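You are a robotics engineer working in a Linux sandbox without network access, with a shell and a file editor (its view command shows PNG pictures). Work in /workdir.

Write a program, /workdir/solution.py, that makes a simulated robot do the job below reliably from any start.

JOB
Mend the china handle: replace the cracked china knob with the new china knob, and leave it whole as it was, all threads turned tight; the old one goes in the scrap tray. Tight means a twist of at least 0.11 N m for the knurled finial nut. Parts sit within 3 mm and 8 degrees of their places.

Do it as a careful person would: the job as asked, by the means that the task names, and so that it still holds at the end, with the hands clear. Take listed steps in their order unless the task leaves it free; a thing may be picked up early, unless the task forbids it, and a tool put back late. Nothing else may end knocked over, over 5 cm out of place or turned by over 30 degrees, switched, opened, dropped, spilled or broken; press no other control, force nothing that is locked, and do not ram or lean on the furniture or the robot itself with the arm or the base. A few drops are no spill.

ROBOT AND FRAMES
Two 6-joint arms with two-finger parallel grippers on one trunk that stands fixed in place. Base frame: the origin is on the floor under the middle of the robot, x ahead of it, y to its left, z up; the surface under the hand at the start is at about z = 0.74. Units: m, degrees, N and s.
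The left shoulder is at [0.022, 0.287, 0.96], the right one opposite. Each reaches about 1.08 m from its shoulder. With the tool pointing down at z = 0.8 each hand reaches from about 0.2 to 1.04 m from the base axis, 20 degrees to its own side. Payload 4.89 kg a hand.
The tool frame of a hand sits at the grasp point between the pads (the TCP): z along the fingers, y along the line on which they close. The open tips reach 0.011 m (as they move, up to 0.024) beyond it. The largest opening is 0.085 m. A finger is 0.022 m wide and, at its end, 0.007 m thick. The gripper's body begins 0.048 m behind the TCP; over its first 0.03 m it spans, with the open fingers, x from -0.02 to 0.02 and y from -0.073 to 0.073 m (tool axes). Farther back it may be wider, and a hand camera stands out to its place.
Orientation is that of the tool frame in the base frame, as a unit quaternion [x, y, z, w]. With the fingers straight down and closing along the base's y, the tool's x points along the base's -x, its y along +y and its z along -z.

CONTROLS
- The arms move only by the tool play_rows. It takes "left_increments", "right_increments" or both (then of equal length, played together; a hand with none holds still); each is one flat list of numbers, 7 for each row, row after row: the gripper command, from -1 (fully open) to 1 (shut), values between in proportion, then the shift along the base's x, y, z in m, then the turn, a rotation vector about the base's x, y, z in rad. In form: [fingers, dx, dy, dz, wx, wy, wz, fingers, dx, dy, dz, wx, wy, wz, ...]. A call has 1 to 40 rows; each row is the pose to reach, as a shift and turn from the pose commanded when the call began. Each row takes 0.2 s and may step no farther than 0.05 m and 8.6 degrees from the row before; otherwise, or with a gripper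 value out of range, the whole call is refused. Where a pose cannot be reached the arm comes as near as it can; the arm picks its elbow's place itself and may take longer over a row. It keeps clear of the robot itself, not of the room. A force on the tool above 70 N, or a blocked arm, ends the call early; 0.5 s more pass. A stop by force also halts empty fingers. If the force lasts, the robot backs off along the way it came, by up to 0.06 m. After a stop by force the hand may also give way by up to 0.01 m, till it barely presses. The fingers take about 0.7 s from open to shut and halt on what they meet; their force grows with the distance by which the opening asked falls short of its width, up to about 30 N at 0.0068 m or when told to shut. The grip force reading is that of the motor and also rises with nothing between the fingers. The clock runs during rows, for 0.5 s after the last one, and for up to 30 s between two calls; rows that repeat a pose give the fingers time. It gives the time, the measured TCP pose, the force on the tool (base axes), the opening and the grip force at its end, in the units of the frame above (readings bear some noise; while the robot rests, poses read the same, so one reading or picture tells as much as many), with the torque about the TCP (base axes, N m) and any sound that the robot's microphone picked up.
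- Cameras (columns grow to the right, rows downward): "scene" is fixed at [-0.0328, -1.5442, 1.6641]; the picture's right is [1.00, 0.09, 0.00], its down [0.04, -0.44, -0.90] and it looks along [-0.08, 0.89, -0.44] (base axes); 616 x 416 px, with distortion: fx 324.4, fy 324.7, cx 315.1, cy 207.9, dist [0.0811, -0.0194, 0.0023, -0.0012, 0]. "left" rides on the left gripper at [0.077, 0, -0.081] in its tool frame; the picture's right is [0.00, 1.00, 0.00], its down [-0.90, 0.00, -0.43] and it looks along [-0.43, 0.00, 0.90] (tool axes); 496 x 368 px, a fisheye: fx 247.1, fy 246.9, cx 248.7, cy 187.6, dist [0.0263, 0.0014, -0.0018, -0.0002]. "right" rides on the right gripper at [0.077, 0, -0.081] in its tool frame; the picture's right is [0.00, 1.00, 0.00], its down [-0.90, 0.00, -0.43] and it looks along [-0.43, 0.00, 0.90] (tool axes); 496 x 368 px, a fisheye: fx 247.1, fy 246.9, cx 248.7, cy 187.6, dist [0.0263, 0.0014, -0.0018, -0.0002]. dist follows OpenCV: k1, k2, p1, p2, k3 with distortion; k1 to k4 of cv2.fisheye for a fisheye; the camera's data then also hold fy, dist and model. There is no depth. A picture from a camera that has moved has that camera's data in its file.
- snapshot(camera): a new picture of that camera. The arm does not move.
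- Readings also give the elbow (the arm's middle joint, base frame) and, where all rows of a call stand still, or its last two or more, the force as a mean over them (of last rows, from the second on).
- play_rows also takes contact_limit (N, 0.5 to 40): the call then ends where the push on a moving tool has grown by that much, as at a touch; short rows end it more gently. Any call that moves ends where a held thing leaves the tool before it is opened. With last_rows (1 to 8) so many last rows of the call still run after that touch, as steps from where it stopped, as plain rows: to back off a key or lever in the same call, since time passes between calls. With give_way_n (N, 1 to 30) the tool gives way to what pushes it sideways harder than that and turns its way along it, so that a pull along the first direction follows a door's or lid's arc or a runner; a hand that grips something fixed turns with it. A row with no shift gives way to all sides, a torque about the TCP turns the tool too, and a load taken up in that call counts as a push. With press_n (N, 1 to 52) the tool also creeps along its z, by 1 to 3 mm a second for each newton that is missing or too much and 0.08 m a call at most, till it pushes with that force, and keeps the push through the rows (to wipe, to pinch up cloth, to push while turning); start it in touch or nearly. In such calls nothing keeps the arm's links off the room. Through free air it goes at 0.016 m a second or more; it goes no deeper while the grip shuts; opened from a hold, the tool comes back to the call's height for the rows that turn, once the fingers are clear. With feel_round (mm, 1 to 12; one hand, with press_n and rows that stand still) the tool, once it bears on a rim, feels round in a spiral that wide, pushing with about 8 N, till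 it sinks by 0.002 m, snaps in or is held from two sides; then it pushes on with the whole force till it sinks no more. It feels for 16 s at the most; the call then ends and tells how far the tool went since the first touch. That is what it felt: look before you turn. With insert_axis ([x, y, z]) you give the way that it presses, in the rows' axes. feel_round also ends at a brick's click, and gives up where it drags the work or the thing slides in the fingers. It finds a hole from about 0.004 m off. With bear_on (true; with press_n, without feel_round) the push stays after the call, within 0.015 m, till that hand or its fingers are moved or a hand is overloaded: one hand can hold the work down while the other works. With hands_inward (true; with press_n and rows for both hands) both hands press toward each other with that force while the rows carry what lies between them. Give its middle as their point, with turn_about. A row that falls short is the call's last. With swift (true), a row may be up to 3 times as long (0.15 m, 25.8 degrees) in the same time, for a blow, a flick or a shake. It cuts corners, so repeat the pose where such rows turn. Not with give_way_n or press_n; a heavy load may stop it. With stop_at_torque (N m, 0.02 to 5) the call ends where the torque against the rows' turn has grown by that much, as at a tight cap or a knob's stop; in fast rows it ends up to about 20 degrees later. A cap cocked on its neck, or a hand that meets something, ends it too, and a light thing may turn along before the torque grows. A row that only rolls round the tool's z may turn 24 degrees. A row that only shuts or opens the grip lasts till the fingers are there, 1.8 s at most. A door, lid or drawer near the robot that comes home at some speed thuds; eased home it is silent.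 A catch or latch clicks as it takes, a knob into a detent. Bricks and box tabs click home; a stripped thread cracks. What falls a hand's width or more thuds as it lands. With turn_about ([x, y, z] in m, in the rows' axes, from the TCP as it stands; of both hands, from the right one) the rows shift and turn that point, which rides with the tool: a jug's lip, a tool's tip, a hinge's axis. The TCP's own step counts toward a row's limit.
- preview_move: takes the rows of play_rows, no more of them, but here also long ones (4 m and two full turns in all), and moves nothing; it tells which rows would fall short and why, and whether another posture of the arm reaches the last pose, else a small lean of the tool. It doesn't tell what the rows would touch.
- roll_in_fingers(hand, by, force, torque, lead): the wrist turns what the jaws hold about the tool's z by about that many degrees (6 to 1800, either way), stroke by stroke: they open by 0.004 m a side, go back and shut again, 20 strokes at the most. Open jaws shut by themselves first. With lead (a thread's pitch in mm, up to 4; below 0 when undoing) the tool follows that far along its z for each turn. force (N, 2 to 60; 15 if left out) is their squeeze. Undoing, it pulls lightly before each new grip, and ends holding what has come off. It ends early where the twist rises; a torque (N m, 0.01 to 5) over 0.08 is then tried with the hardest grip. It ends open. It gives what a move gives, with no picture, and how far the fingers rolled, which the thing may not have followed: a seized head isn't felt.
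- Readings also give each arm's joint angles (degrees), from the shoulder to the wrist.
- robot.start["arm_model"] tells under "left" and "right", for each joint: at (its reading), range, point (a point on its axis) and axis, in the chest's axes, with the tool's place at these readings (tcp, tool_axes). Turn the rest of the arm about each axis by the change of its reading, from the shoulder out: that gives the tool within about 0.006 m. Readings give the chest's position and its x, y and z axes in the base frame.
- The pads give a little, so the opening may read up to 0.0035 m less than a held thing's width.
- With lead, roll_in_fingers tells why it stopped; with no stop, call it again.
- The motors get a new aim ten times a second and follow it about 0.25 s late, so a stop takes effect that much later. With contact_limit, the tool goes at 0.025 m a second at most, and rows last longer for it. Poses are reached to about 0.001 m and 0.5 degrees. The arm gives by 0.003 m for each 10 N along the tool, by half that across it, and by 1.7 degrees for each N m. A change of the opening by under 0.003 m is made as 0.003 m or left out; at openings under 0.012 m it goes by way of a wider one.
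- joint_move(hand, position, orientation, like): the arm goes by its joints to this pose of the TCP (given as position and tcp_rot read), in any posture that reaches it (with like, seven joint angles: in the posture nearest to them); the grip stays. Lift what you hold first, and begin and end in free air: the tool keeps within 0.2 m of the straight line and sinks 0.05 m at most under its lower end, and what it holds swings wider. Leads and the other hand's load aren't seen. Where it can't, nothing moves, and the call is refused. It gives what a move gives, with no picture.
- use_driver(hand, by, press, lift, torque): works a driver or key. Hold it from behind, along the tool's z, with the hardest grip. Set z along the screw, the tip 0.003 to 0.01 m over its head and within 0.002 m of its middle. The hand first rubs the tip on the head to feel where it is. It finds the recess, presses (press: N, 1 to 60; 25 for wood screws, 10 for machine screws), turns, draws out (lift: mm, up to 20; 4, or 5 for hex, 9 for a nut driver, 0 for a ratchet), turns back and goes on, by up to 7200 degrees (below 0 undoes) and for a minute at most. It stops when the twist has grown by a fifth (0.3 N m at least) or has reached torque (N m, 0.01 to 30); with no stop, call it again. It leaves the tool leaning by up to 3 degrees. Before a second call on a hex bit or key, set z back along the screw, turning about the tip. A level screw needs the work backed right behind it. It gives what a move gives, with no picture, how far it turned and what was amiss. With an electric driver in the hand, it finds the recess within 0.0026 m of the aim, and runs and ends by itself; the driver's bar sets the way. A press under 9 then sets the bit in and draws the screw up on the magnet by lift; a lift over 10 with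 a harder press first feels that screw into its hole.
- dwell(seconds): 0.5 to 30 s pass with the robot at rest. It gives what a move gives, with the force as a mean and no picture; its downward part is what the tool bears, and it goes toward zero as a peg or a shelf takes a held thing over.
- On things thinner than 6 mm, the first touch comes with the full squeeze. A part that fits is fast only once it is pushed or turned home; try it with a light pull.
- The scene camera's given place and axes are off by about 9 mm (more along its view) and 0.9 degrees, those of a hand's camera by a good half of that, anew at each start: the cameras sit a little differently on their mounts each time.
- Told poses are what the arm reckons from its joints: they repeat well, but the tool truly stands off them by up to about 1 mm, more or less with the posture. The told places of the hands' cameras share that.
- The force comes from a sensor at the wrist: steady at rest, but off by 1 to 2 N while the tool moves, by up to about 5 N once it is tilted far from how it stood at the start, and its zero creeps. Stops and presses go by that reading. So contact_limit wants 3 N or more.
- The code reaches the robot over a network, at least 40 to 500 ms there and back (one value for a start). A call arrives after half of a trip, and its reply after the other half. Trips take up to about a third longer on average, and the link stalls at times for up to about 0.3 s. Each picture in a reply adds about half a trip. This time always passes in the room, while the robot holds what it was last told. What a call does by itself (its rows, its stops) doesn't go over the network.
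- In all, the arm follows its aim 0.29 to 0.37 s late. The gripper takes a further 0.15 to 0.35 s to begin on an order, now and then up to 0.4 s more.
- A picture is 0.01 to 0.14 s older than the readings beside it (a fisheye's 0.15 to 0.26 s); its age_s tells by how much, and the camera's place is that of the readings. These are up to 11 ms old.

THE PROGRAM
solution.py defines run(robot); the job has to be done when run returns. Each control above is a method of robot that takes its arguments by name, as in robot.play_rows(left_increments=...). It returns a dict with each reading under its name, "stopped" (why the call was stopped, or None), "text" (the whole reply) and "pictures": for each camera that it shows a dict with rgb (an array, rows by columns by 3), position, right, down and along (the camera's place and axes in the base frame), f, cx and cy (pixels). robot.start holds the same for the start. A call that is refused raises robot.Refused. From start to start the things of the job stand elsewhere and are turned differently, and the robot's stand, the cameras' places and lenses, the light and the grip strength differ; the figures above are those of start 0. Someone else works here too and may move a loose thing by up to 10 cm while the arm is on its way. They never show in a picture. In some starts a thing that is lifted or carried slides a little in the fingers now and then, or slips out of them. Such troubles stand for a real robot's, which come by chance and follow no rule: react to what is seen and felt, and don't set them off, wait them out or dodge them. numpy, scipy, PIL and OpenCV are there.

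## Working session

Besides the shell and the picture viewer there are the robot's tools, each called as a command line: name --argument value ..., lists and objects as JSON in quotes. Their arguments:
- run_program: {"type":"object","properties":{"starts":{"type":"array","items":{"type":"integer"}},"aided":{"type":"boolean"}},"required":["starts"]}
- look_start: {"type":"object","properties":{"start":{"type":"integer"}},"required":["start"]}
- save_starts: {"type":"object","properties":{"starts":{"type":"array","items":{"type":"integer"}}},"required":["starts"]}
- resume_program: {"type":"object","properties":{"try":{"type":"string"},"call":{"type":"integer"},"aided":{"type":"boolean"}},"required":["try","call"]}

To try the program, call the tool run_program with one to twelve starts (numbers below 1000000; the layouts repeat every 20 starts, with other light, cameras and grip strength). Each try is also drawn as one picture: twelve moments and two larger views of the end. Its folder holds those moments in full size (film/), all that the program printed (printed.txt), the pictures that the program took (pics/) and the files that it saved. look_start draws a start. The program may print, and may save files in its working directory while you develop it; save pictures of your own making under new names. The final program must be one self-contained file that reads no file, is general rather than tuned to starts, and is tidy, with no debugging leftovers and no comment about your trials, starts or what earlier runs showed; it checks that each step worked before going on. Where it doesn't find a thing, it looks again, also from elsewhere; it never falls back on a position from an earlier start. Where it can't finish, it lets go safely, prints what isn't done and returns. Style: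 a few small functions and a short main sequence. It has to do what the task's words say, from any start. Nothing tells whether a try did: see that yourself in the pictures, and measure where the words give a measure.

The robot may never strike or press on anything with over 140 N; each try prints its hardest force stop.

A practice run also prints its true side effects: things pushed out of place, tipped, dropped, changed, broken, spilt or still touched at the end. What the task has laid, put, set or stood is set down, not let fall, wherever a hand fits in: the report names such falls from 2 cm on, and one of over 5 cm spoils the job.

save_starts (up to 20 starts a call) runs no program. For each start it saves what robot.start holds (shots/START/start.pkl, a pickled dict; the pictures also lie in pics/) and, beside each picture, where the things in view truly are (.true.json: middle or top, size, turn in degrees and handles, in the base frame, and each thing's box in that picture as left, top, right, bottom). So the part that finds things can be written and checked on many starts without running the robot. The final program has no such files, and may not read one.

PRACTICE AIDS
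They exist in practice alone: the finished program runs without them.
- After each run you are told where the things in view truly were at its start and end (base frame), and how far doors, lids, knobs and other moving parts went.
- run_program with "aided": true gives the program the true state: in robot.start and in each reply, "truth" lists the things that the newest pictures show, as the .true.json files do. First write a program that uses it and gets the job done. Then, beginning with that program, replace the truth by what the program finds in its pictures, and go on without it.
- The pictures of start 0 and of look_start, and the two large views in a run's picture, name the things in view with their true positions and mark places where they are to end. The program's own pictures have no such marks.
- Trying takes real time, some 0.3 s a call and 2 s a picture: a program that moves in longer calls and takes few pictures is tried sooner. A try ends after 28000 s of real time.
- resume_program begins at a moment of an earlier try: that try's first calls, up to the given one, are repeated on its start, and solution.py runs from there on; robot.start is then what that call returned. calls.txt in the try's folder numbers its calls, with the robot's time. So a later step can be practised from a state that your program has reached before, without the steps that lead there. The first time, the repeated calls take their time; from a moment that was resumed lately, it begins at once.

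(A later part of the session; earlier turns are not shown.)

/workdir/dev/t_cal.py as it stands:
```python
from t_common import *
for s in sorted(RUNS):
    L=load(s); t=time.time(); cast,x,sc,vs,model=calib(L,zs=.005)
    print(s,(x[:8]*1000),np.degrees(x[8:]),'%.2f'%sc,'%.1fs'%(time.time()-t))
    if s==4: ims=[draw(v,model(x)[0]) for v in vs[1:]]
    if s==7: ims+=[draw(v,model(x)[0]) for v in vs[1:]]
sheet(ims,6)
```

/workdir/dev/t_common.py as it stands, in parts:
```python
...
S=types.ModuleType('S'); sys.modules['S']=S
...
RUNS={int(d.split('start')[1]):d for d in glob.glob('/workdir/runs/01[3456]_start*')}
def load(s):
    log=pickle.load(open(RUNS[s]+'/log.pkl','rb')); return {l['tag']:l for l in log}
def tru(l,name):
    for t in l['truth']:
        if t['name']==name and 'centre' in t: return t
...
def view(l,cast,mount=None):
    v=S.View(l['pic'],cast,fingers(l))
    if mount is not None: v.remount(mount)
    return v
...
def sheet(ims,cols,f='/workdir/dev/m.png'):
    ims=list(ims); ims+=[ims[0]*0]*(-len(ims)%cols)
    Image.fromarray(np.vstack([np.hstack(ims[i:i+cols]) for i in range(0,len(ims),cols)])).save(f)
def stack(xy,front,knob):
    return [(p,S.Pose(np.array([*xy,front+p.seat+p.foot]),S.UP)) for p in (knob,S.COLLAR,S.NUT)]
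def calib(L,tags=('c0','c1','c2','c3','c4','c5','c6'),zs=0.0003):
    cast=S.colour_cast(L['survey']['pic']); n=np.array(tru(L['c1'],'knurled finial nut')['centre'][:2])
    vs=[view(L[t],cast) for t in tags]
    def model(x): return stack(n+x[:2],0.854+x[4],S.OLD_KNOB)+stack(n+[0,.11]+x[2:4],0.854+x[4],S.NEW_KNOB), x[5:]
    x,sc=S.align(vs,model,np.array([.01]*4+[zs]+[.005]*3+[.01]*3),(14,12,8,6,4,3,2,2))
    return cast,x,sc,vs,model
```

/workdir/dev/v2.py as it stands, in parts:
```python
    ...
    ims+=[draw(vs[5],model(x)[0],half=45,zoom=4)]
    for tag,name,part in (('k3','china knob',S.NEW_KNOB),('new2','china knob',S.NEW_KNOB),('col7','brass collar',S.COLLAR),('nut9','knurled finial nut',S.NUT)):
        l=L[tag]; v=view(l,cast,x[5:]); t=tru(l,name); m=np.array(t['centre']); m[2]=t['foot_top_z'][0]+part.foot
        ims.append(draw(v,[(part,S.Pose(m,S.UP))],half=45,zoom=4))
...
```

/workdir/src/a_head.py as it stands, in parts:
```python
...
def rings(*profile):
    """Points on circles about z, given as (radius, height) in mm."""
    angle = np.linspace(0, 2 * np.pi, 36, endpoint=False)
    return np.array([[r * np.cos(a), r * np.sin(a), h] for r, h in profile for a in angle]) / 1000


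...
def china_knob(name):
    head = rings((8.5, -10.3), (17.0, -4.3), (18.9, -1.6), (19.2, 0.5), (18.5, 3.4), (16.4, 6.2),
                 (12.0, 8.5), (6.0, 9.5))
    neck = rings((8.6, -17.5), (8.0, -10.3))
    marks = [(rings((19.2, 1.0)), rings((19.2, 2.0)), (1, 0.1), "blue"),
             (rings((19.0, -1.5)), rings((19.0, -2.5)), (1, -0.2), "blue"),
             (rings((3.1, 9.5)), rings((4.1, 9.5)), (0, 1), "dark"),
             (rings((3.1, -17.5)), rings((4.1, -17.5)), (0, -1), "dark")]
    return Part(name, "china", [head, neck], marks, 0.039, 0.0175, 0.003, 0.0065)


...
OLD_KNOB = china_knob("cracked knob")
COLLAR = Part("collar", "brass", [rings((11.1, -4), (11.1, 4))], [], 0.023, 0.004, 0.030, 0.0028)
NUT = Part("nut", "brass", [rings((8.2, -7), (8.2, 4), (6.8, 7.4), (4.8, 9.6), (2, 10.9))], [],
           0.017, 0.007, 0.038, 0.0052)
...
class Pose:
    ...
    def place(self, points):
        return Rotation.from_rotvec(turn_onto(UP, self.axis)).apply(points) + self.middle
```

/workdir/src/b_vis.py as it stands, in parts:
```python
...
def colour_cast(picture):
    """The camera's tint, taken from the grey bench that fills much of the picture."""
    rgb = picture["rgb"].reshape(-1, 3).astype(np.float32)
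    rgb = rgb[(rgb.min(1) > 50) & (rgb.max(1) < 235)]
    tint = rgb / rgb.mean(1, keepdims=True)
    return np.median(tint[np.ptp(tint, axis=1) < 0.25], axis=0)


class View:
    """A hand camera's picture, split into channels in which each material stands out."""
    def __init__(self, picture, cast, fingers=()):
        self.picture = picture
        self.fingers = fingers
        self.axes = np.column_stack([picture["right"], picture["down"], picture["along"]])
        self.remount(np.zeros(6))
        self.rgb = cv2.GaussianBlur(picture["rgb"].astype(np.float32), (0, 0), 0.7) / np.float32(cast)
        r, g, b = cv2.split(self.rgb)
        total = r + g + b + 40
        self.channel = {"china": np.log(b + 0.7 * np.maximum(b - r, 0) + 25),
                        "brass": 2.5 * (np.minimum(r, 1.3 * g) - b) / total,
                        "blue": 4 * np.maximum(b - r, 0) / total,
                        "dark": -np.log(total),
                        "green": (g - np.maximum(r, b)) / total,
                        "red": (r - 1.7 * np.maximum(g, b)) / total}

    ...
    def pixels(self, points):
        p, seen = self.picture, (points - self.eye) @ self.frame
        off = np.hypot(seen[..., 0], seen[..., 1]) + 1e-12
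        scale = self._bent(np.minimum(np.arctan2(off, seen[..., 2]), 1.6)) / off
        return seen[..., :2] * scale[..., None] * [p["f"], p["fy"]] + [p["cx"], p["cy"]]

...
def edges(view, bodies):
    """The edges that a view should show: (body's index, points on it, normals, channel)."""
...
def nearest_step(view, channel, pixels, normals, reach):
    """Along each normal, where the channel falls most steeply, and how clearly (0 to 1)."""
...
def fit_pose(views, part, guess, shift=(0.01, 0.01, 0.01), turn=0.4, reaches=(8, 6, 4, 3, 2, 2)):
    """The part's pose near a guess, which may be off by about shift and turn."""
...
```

View /workdir/dev/m.png

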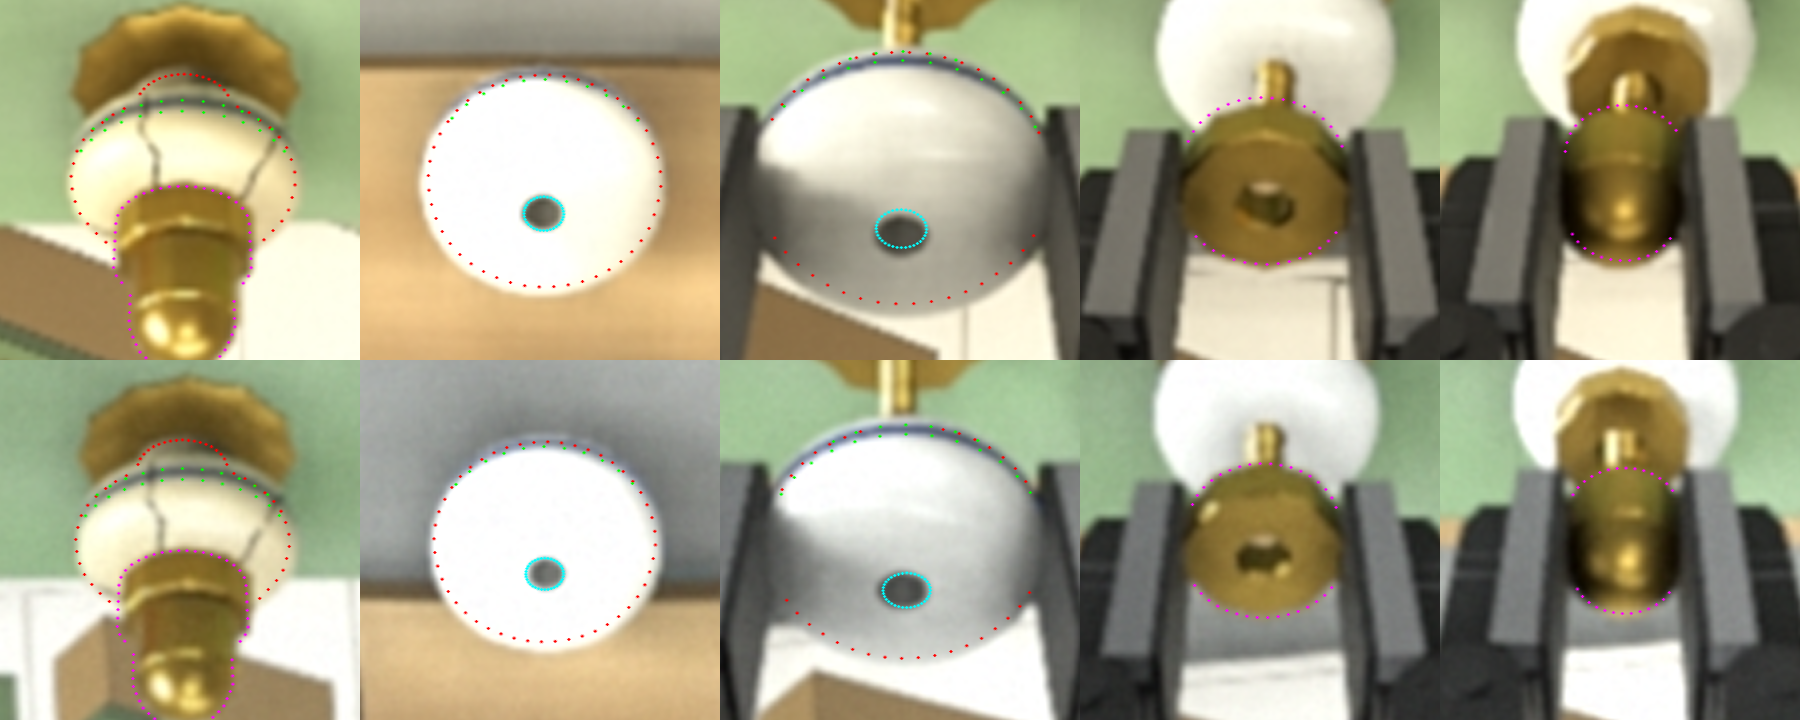

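```bash
cd /workdir/dev; cat > t_prof.py <<'E'
from t_common import *
from collections import defaultdict
acc=defaultdict(list)
def collect(v,bodies):
    for i,pts,px,n,ch in S.edges(v,bodies):
        part,pose=bodies[i]
        off,cl=S.nearest_step(v,ch,px,n,3)
        mm=np.linalg.norm(pose.place(pts)-v.eye,axis=1)/v.picture['f']*1000
        for p,o,c,m in zip(pts,off,cl,mm):
            if c>0.7: acc[(part.name,ch,round(np.hypot(*p[:2])*1000/2)*2,round(p[2]*1000/2)*2 if ch in('china','brass') else round(p[2]*1000,1))].append((o*m,o))
for s in sorted(RUNS):
    L=load(s); cast,x,sc,vs,model=calib(L)
    for v in vs[1:]: collect(v,model(x)[0])
    for tags,name,part in ((('k0','k1','k3','k4'),'china knob',S.china_knob('loose knob')),):
        tags=[t for t in tags if t in L]
        if len(tags)<4 or s in(16,20): continue
        t=tru(L['k3'],name); m=np.array(t['centre']); m[2]=t['foot_top_z'][0]+part.foot
        vv=[view(L[t],cast,x[5:]) for t in tags]
        p=S.fit_pose(vv,part,S.Pose(m,S.UP),shift=(.003,.003,.0002),turn=.001)
        print(s,(p.middle-m)*1000,'%.2f'%p.score,end='; ')
        for v in vv: collect(v,[(part,p)])
print()
for k in sorted(acc):
    a=np.array(acc[k])
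    if len(a)>150: print(k,len(a),'mm %.2f  px %.2f  iqr %.2f'%(np.median(a[:,0]),np.median(a[:,1]),np.subtract(*np.percentile(a[:,0],[75,25]))))
E
python t_prof.py
```

```text
3 [-0.1  1.2  0. ] 0.65; 4 [0.3 1.6 0. ] 0.52; 5 [-0.8 -0.3  0. ] 0.69; 6 [-0.3  0.2  0.1] 0.54; 7 [-0.5 -0.   0.1] 0.56; 8 [-0.9  0.6  0.1] 0.62; 9 [-0.2 -0.4 -0. ] 0.58; 10 [ 1.  -0.1  0. ] 0.56; 11 [ 0.3 -0.3  0.1] 0.59; 13 [ 0.2 -0.1  0. ] 0.63; 14 [ 0.6 -0.1  0. ] 0.62; 15 [-2.3  0.6 -0. ] 0.51; 18 [ 0.8 -0.5  0. ] 0.64; 
('collar', 'brass', 12, -4) 4766 mm -0.38  px -0.54  iqr 0.71
('collar', 'brass', 12, -2) 398 mm -0.52  px -0.68  iqr 0.90
('collar', 'brass', 12, 0) 392 mm -0.52  px -0.61  iqr 0.98
('collar', 'brass', 12, 2) 390 mm -0.39  px -0.53  iqr 0.81
('collar', 'brass', 12, 4) 2077 mm -0.41  px -0.56  iqr 0.85
('cracked knob', 'china', 8, -18) 343 mm 0.98  px 1.44  iqr 1.16
('cracked knob', 'china', 18, -2) 1747 mm 0.10  px 0.14  iqr 1.05
('cracked knob', 'china', 18, 4) 656 mm 1.00  px 1.40  iqr 0.52
('cracked knob', 'china', 20, 0) 1072 mm 0.61  px 0.88  iqr 0.67
('loose knob', 'china', 16, 6) 157 mm 1.52  px 2.84  iqr 0.31
('loose knob', 'china', 18, -2) 599 mm 0.31  px 0.42  iqr 1.19
('loose knob', 'china', 18, 4) 622 mm 1.28  px 1.72  iqr 0.56
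('loose knob', 'china', 20, 0) 1012 mm 0.88  px 0.92  iqr 0.81
('loose knob', 'dark', 4, np.float64(9.5)) 1872 mm -0.35  px -0.47  iqr 0.91
('new knob', 'blue', 20, np.float64(-1.5)) 845 mm 0.36  px 0.44  iqr 0.57
('new knob', 'blue', 20, np.float64(1.0)) 587 mm 0.08  px 0.10  iqr 0.55
('new knob', 'china', 8, -18) 1346 mm 1.05  px 1.18  iqr 0.78
('new knob', 'china', 16, -4) 244 mm 1.90  px 2.39  iqr 0.44
('new knob', 'china', 16, 6) 174 mm 1.46  px 1.63  iqr 0.64
('new knob', 'china', 18, -2) 1001 mm 0.13  px 0.16  iqr 2.10
('new knob', 'china', 18, 4) 773 mm 1.34  px 1.50  iqr 0.72
('new knob', 'china', 20, 0) 1078 mm 0.96  px 1.27  iqr 0.81
('nut', 'brass', 4, 10) 781 mm 0.02  px 0.02  iqr 0.90
('nut', 'brass', 6, 8) 1653 mm -0.19  px -0.29  iqr 0.47
('nut', 'brass', 8, 0) 170 mm -0.22  px -0.31  iqr 0.37
('nut', 'brass', 8, 2) 290 mm -0.29  px -0.39  iqr 0.51
('nut', 'brass', 8, 4) 1178 mm -0.33  px -0.50  iqr 0.45
('nut', 'brass', 8, 6) 501 mm -0.15  px -0.23  iqr 0.42
```

```bash
cd /workdir/dev; python - <<'E'
import re
f='../src/a_head.py'; t=open(f).read()
t=t.replace('''rings((8.5, -10.3), (17.0, -4.3), (18.9, -1.6), (19.2, 0.5), (18.5, 3.4), (16.4, 6.2),
                 (12.0, 8.5), (6.0, 9.5))''','''rings((9.5, -10.8), (14.5, -8.6), (18.0, -5.3), (19.5, -2.0), (19.8, 0.6), (19.2, 3.8),
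                 (17.0, 7.0), (12.5, 9.0), (6.0, 9.6))''')
t=t.replace("rings((8.6, -17.5), (8.0, -10.3))","rings((9.3, -17.5), (8.6, -10.3))")
t=t.replace("(rings((19.2, 1.0)), rings((19.2, 2.0))","(rings((19.5, 1.0)), rings((19.5, 2.0))").replace("(rings((19.0, -1.5)), rings((19.0, -2.5))","(rings((19.4, -1.6)), rings((19.4, -2.6))")
t=t.replace("rings((3.1,","rings((2.8,").replace("rings((4.1,","rings((3.8,")
t=t.replace("rings((11.1, -4), (11.1, 4))","rings((10.8, -3.8), (10.8, 3.8))").replace("rings((8.2, -7), (8.2, 4), (6.8, 7.4), (4.8, 9.6), (2, 10.9))","rings((7.9, -6.8), (7.9, 4), (6.6, 7.3), (4.8, 9.6), (2, 10.9))")
open(f,'w').write(t)
f='../src/b_vis.py'; t=open(f).read()
t=t.replace('np.log(b + 0.7 * np.maximum(b - r, 0) + 25)','0.16 * np.sqrt(b + 0.7 * np.maximum(b - r, 0) + 25)')
open(f,'w').write(t)
E
python t_prof.py; python t_cal.py
```

```text
3 [ 0.  1. -0.] 0.78; 4 [0.  1.1 0.1] 0.74; 5 [-0.9 -0.5  0.1] 0.82; 6 [-0.8  0.3  0.1] 0.69; 7 [-0.9 -0.   0. ] 0.76; 8 [-1.1  0.6  0. ] 0.81; 9 [ 0.4 -0.4  0.1] 0.76; 10 [0.9 0.  0. ] 0.77; 11 [ 0.2 -0.3  0.1] 0.77; 13 [ 0.2 -0.   0.1] 0.81; 14 [ 0.2 -0.4  0.1] 0.79; 15 [-2.   0.5 -0. ] 0.69; 18 [ 0.6 -0.7  0. ] 0.79; 
('collar', 'brass', 10, -4) 4775 mm -0.13  px -0.18  iqr 0.42
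('collar', 'brass', 10, -2) 404 mm -0.32  px -0.44  iqr 0.76
('collar', 'brass', 10, 0) 397 mm -0.25  px -0.34  iqr 0.90
('collar', 'brass', 10, 2) 386 mm -0.21  px -0.28  iqr 0.59
('collar', 'brass', 10, 4) 2126 mm -0.24  px -0.35  iqr 0.67
('cracked knob', 'china', 10, -18) 275 mm 0.08  px 0.12  iqr 1.52
('cracked knob', 'china', 18, -6) 203 mm 0.54  px 0.87  iqr 0.41
('cracked knob', 'china', 20, -2) 1714 mm -0.69  px -1.00  iqr 1.09
('cracked knob', 'china', 20, 0) 898 mm -0.14  px -0.20  iqr 0.42
('cracked knob', 'china', 20, 4) 760 mm 0.12  px 0.16  iqr 0.34
('loose knob', 'china', 16, 8) 181 mm 0.29  px 0.48  iqr 0.33
('loose knob', 'china', 20, -2) 575 mm -0.08  px -0.09  iqr 1.14
('loose knob', 'china', 20, 0) 779 mm 0.07  px 0.08  iqr 0.51
('loose knob', 'china', 20, 4) 673 mm -0.02  px -0.02  iqr 0.71
('loose knob', 'dark', 2, np.float64(9.5)) 1872 mm -0.08  px -0.09  iqr 0.80
('new knob', 'blue', 20, np.float64(-1.6)) 879 mm 0.04  px 0.04  iqr 0.42
('new knob', 'blue', 20, np.float64(1.0)) 583 mm 0.34  px 0.46  iqr 0.33
('new knob', 'china', 10, -18) 902 mm 0.29  px 0.34  iqr 0.43
('new knob', 'china', 16, 8) 173 mm 0.21  px 0.23  iqr 0.60
('new knob', 'china', 18, -6) 672 mm 0.64  px 0.76  iqr 0.57
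('new knob', 'china', 20, -2) 603 mm -0.89  px -1.04  iqr 0.82
('new knob', 'china', 20, 0) 923 mm 0.05  px 0.07  iqr 0.42
('new knob', 'china', 20, 4) 742 mm 0.13  px 0.15  iqr 0.33
('nut', 'brass', 4, 10) 952 mm -0.20  px -0.26  iqr 0.52
('nut', 'brass', 6, 6) 258 mm -0.03  px -0.05  iqr 0.24
('nut', 'brass', 6, 8) 1558 mm -0.15  px -0.23  iqr 0.36
('nut', 'brass', 8, 0) 199 mm -0.02  px -0.03  iqr 0.32
('nut', 'brass', 8, 2) 290 mm -0.01  px -0.01  iqr 0.30
('nut', 'brass', 8, 4) 1202 mm -0.18  px -0.27  iqr 0.30
('nut', 'brass', 8, 6) 259 mm -0.09  px -0.11  iqr 0.32
1 [ 0.5 -0.1  0.7  1.9 -2.1  0.9  0.4  8.5] [ 0.   0.3 -0.1] 0.78 1.0s
2 [ 0.  -0.2 -0.1  1.3  0.1  4.6 -3.9  3.4] [ 0.3  0.3 -0. ] 0.74 1.0s
3 [-0.   1.1 -0.9  2.7 -0.3 -1.5 -2.1 -1.5] [-0.  -0.1 -0.1] 0.72 0.8s
4 [ 0.2  0.9  0.1  2.5  0.6  1.2  0.3 -2.5] [-0.1  0.1 -0.1] 0.69 0.8s
5 [-0.7 -0.4 -0.7  0.8 -0.2  3.3 -0.2 -0.1] [ 0.2  0.4 -0.1] 0.76 0.9s
6 [-0.5  0.3 -1.   2.1 -1.7  0.1  1.7 -0.3] [-0.8 -0.3 -0.3] 0.74 0.8s
7 [-0.6 -0.1 -1.1  0.9 -0.6 -3.3 -4.4  2.1] [-0.2 -0.4  0.1] 0.71 0.9s
8 [-0.9  0.1 -1.1  1.5 -1.7 -0.5  0.4 -5.7] [-0.1  0.3  0.2] 0.74 1.0s
9 [ 0.4 -0.4  0.5  1.1 -0.7  3.   2.   4.3] [-0.2  0.3 -0.2] 0.76 1.0s
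10 [ 0.8  0.2  0.3  1.6 -0.2 -3.8 -7.3  3.9] [ 0.5 -0.  -0.3] 0.70 1.0s
11 [ 0.3 -0.4 -0.2  1.2 -1.6  2.  -1.8 -4.8] [-0.1 -0.1 -0. ] 0.72 1.0s
12 [ 0.5 -0.3 -0.2  0.9 -0.5  0.9  0.2 -2. ] [ 0.4  0.1 -0.1] 0.75 1.0s
13 [  0.3   0.1  -0.    1.7  -1.5  -0.3  -6.2 -14.7] [ 0.3  0.4 -0. ] 0.71 1.0s
14 [ 0.3 -0.3  0.2  1.2 -0.8 -1.7  2.3  5.6] [0.2 0.4 0.4] 0.74 1.0s
15 [-1.4  0.3 -1.4  2.7 -0.7 -5.8 -0.6 -0.2] [ 0.3 -0.1  0.5] 0.71 1.0s
16 [ 0.4 -1.   1.   1.1 -0.7  0.4 -1.5  1.6] [ 0.1 -0.1 -0. ] 0.72 1.0s
17 [ -0.5  -0.   -0.8   1.   -0.   -1.3   1.5 -11.7] [ 0.4  0.7 -0.2] 0.77 1.0s
18 [ 0.6 -0.6  0.2  0.5 -0.8  1.2 -2.7  0. ] [ 0.2  0.1 -0.7] 0.75 1.0s
19 [-1.1  0.5 -0.6  1.5  0.1  1.8  4.  15. ] [-0.3  0.3  0.1] 0.76 1.0s
20 [ 0.4 -0.3  0.6  0.7  0.4  3.9 -4.4  4.3] [-0.1  0.  -0.2] 0.75 1.0s
```

```bash
cd /workdir/dev; python - <<'E'
f='../src/a_head.py'; t=open(f).read()
t=t.replace("(18.0, -5.3)","(18.3, -5.6)").replace("rings((19.5, 1.0)), rings((19.5, 2.0))","rings((19.5, 0.8)), rings((19.5, 1.8))")
open(f,'w').write(t)
E
cat > v3.py <<'E'
from t_common import *
np.set_printoptions(precision=0)
ims=[]
for s in sorted(RUNS):
    L=load(s); l=L['survey']; d=np.array(tru(l,'painted drawer')['centre'])
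    def rel(n):
        t=tru(l,n) or tru(L['k0'],n); return (np.array(t['centre'])-d)[:2]*1000,t['yaw']
    print(s,d[:2]*1000,tru(l,'painted drawer')['yaw'],'leaf',*rel('drawer knob leaflet'),'tray',*rel('scrap tray'),'knob',rel('china knob')[0],'board',rel('drawer work board')[0])
    v=view(l,S.colour_cast(l['pic']))
    gx,gy=np.meshgrid(np.arange(.36,-.36,-.002),np.arange(.5,-.5,-.002),indexing='ij')
    px=v.pixels(np.stack([gx+d[0],gy+d[1],gx*0+.745],-1)).astype(np.float32)
    ims.append(cv2.resize(cv2.remap(l['pic']['rgb'],px,None,cv2.INTER_LINEAR),None,fx=.75,fy=.75,interpolation=cv2.INTER_AREA))
sheet(ims,5)
E
python v3.py
```

```text
1 [710. 235.] -90.0 leaf [271.  -7.] -95.0 tray [  12. -197.] -175.0 knob [-107. -236.] board [ 20. -35.]
2 [660. 135.] -90.0 leaf [286.  27.] -88.0 tray [  70. -235.] -90.0 knob [ -33. -216.] board [ 20. -35.]
3 [560. 235.] -90.0 leaf [ 262. -151.] -90.0 tray [  13. -255.] 70.0 knob [-115. -255.] board [ 20. -35.]
4 [560.  85.] -90.0 leaf [297. -19.] -88.0 tray [  51. -203.] 95.0 knob [ 80. -90.] board [ 20. -35.]
5 [610. 135.] -90.0 leaf [278. -47.] -89.0 tray [  12. -265.] -125.0 knob [-113. -236.] board [ 20. -35.]
6 [710.  85.] -90.0 leaf [ 300. -107.] -87.0 tray [  70. -235.] -90.0 knob [ -21. -202.] board [ 20. -35.]
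7 [660. 235.] -90.0 leaf [ 259. -113.] -88.0 tray [  70. -235.] -90.0 knob [ -46. -280.] board [ 20. -35.]
8 [710.  85.] -90.0 leaf [ 275. -109.] -87.0 tray [ -22. -260.] -33.0 knob [ -38. -149.] board [ 20. -35.]
9 [610. 135.] -90.0 leaf [279.  16.] -96.0 tray [  70. -235.] -90.0 knob [ 94. -62.] board [ 20. -35.]
10 [610. 135.] -90.0 leaf [ 283. -141.] -94.0 tray [  70. -235.] -90.0 knob [ -26. -241.] board [ 20. -35.]
11 [560.  85.] -90.0 leaf [ 253. -105.] -91.0 tray [  27. -239.] -71.0 knob [ -83. -236.] board [ 20. -35.]
12 [560. 235.] -90.0 leaf [ 279. -146.] -84.0 tray [  70. -235.] -90.0 knob [ -86. -187.] board [ 20. -35.]
13 [610. 185.] -90.0 leaf [284. -45.] -83.0 tray [  -3. -255.] 113.0 knob [-113. -215.] board [ 20. -35.]
14 [710.  85.] -90.0 leaf [258. -93.] -91.0 tray [  70. -235.] -90.0 knob [-112. -170.] board [ 20. -35.]
15 [560. 185.] -90.0 leaf [280.  20.] -97.0 tray [  70. -235.] -90.0 knob [  85. -107.] board [ 20. -35.]
16 [560.  85.] -90.0 leaf [ 274. -113.] -87.0 tray [  51. -200.] -145.0 knob [ -83. -198.] board [ 20. -35.]
17 [560.  85.] -90.0 leaf [296. -58.] -91.0 tray [  70. -235.] -90.0 knob [ -23. -185.] board [ 20. -35.]
18 [610. 135.] -90.0 leaf [272.  21.] -92.0 tray [  70. -235.] -90.0 knob [ -18. -249.] board [ 20. -35.]
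19 [660. 135.] -90.0 leaf [287. -88.] -96.0 tray [  45. -209.] 71.0 knob [-118. -203.] board [ 20. -35.]
20 [610.  35.] -90.0 leaf [293. -52.] -84.0 tray [ -66. -285.] 86.0 knob [ -70. -184.] board [ 20. -35.]
```

View /workdir/dev/m.png

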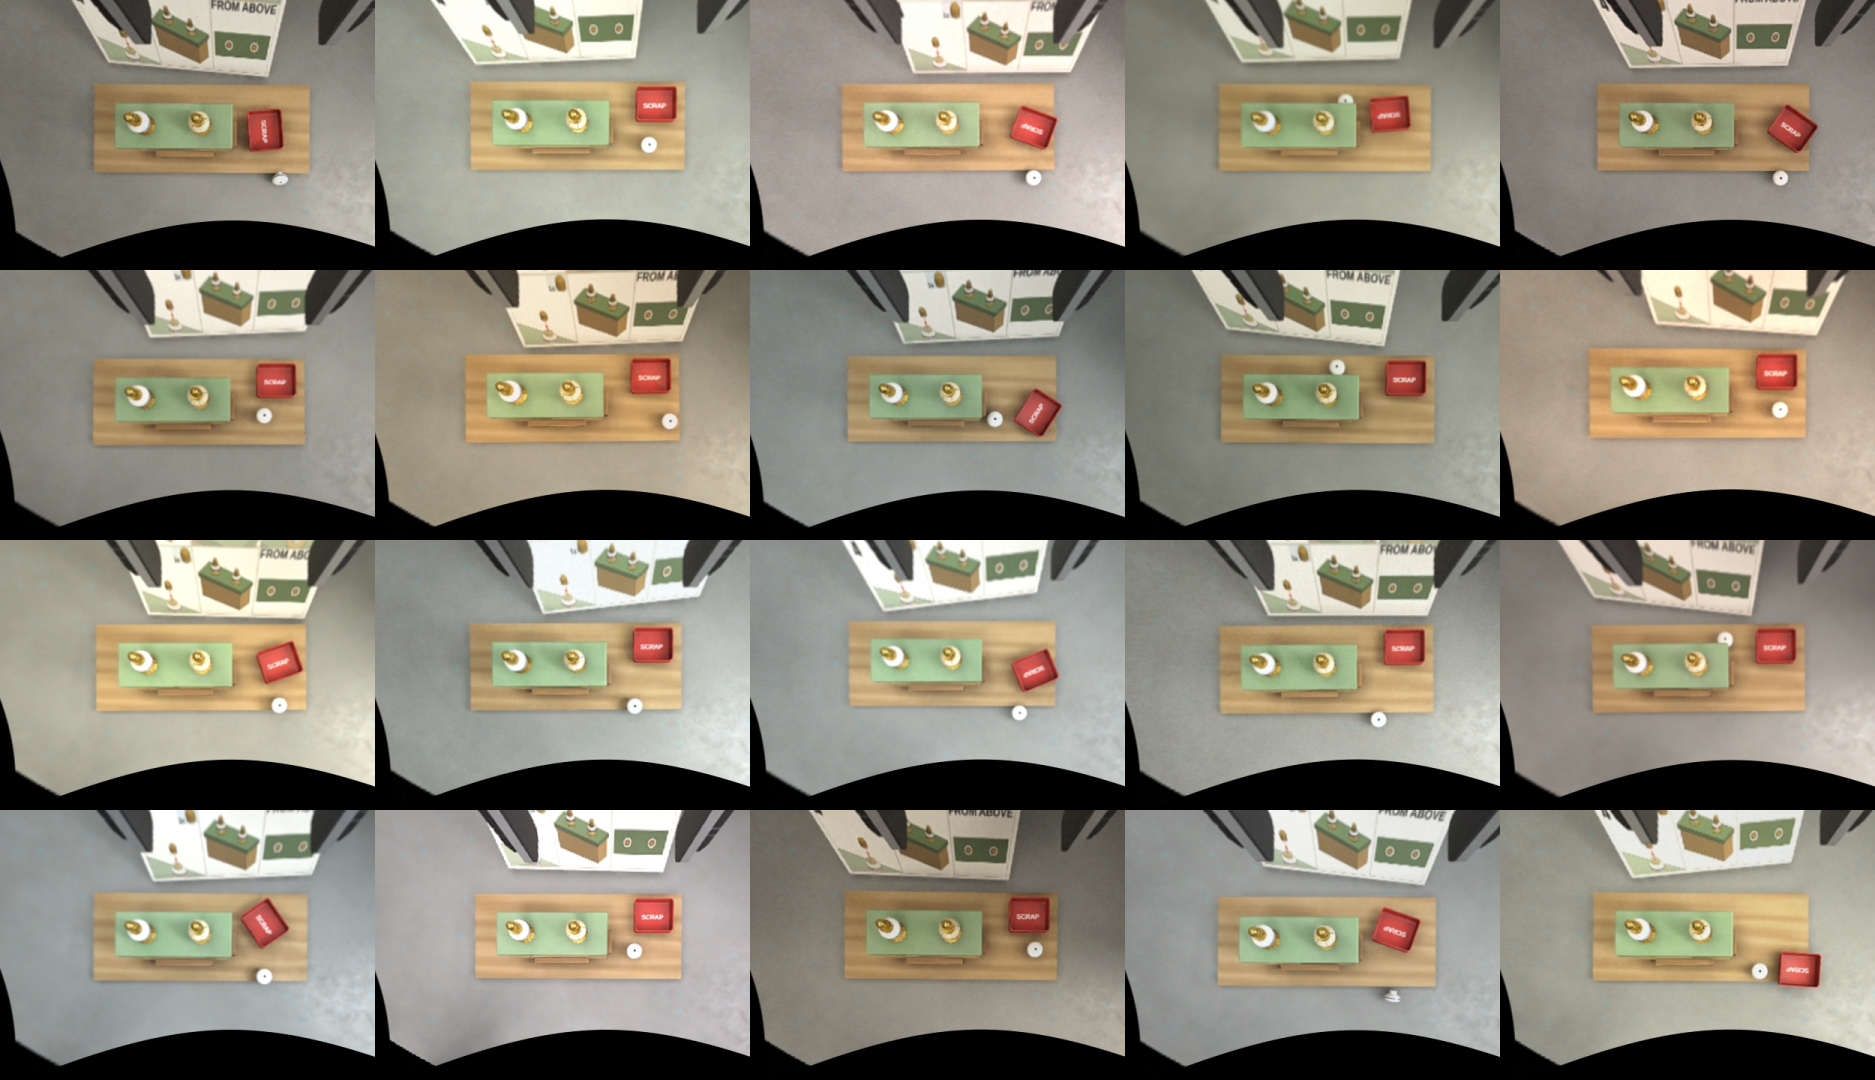

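```bash
cd /workdir/dev; cat > v4.py <<'E'
from t_common import *
def ortho(v,c,z,hx,hy,res):
    gx,gy=np.meshgrid(np.arange(hx,-hx,-res),np.arange(hy,-hy,-res),indexing='ij')
    px=v.pixels(np.stack([gx+c[0],gy+c[1],gx*0+z],-1)).astype(np.float32)
    return cv2.remap(v.picture['rgb'],px,None,cv2.INTER_CUBIC)
def grid(im,n):
    im=im.copy(); h,w=im.shape[:2]
    for i in range(h//2%n,h,n): im[i,::3]=(0,0,255)
    for j in range(w//2%n,w,n): im[::3,j]=(0,0,255)
    return im
L=load(9); cast,x,sc,vs,model=calib(L); d=tru(L['survey'],'painted drawer')['centre']
ims=[grid(ortho(view(L[t],cast,x[5:]),d,z,.1,.15,.0005),40) for t,z in (('survey',.779),('k1',.779),('k3',.779),('k0',.855),('oldpark',.779))]
import pickle
st=pickle.load(open('../shots/4/start.pkl','rb')); v=S.View(st['pictures']['left'],cast)
ims.append(grid(ortho(v,(.5,0),.74,.5,.75,.0025),40))
sheet(ims,3)
E
python v4.py
```

```text
(no output)
```

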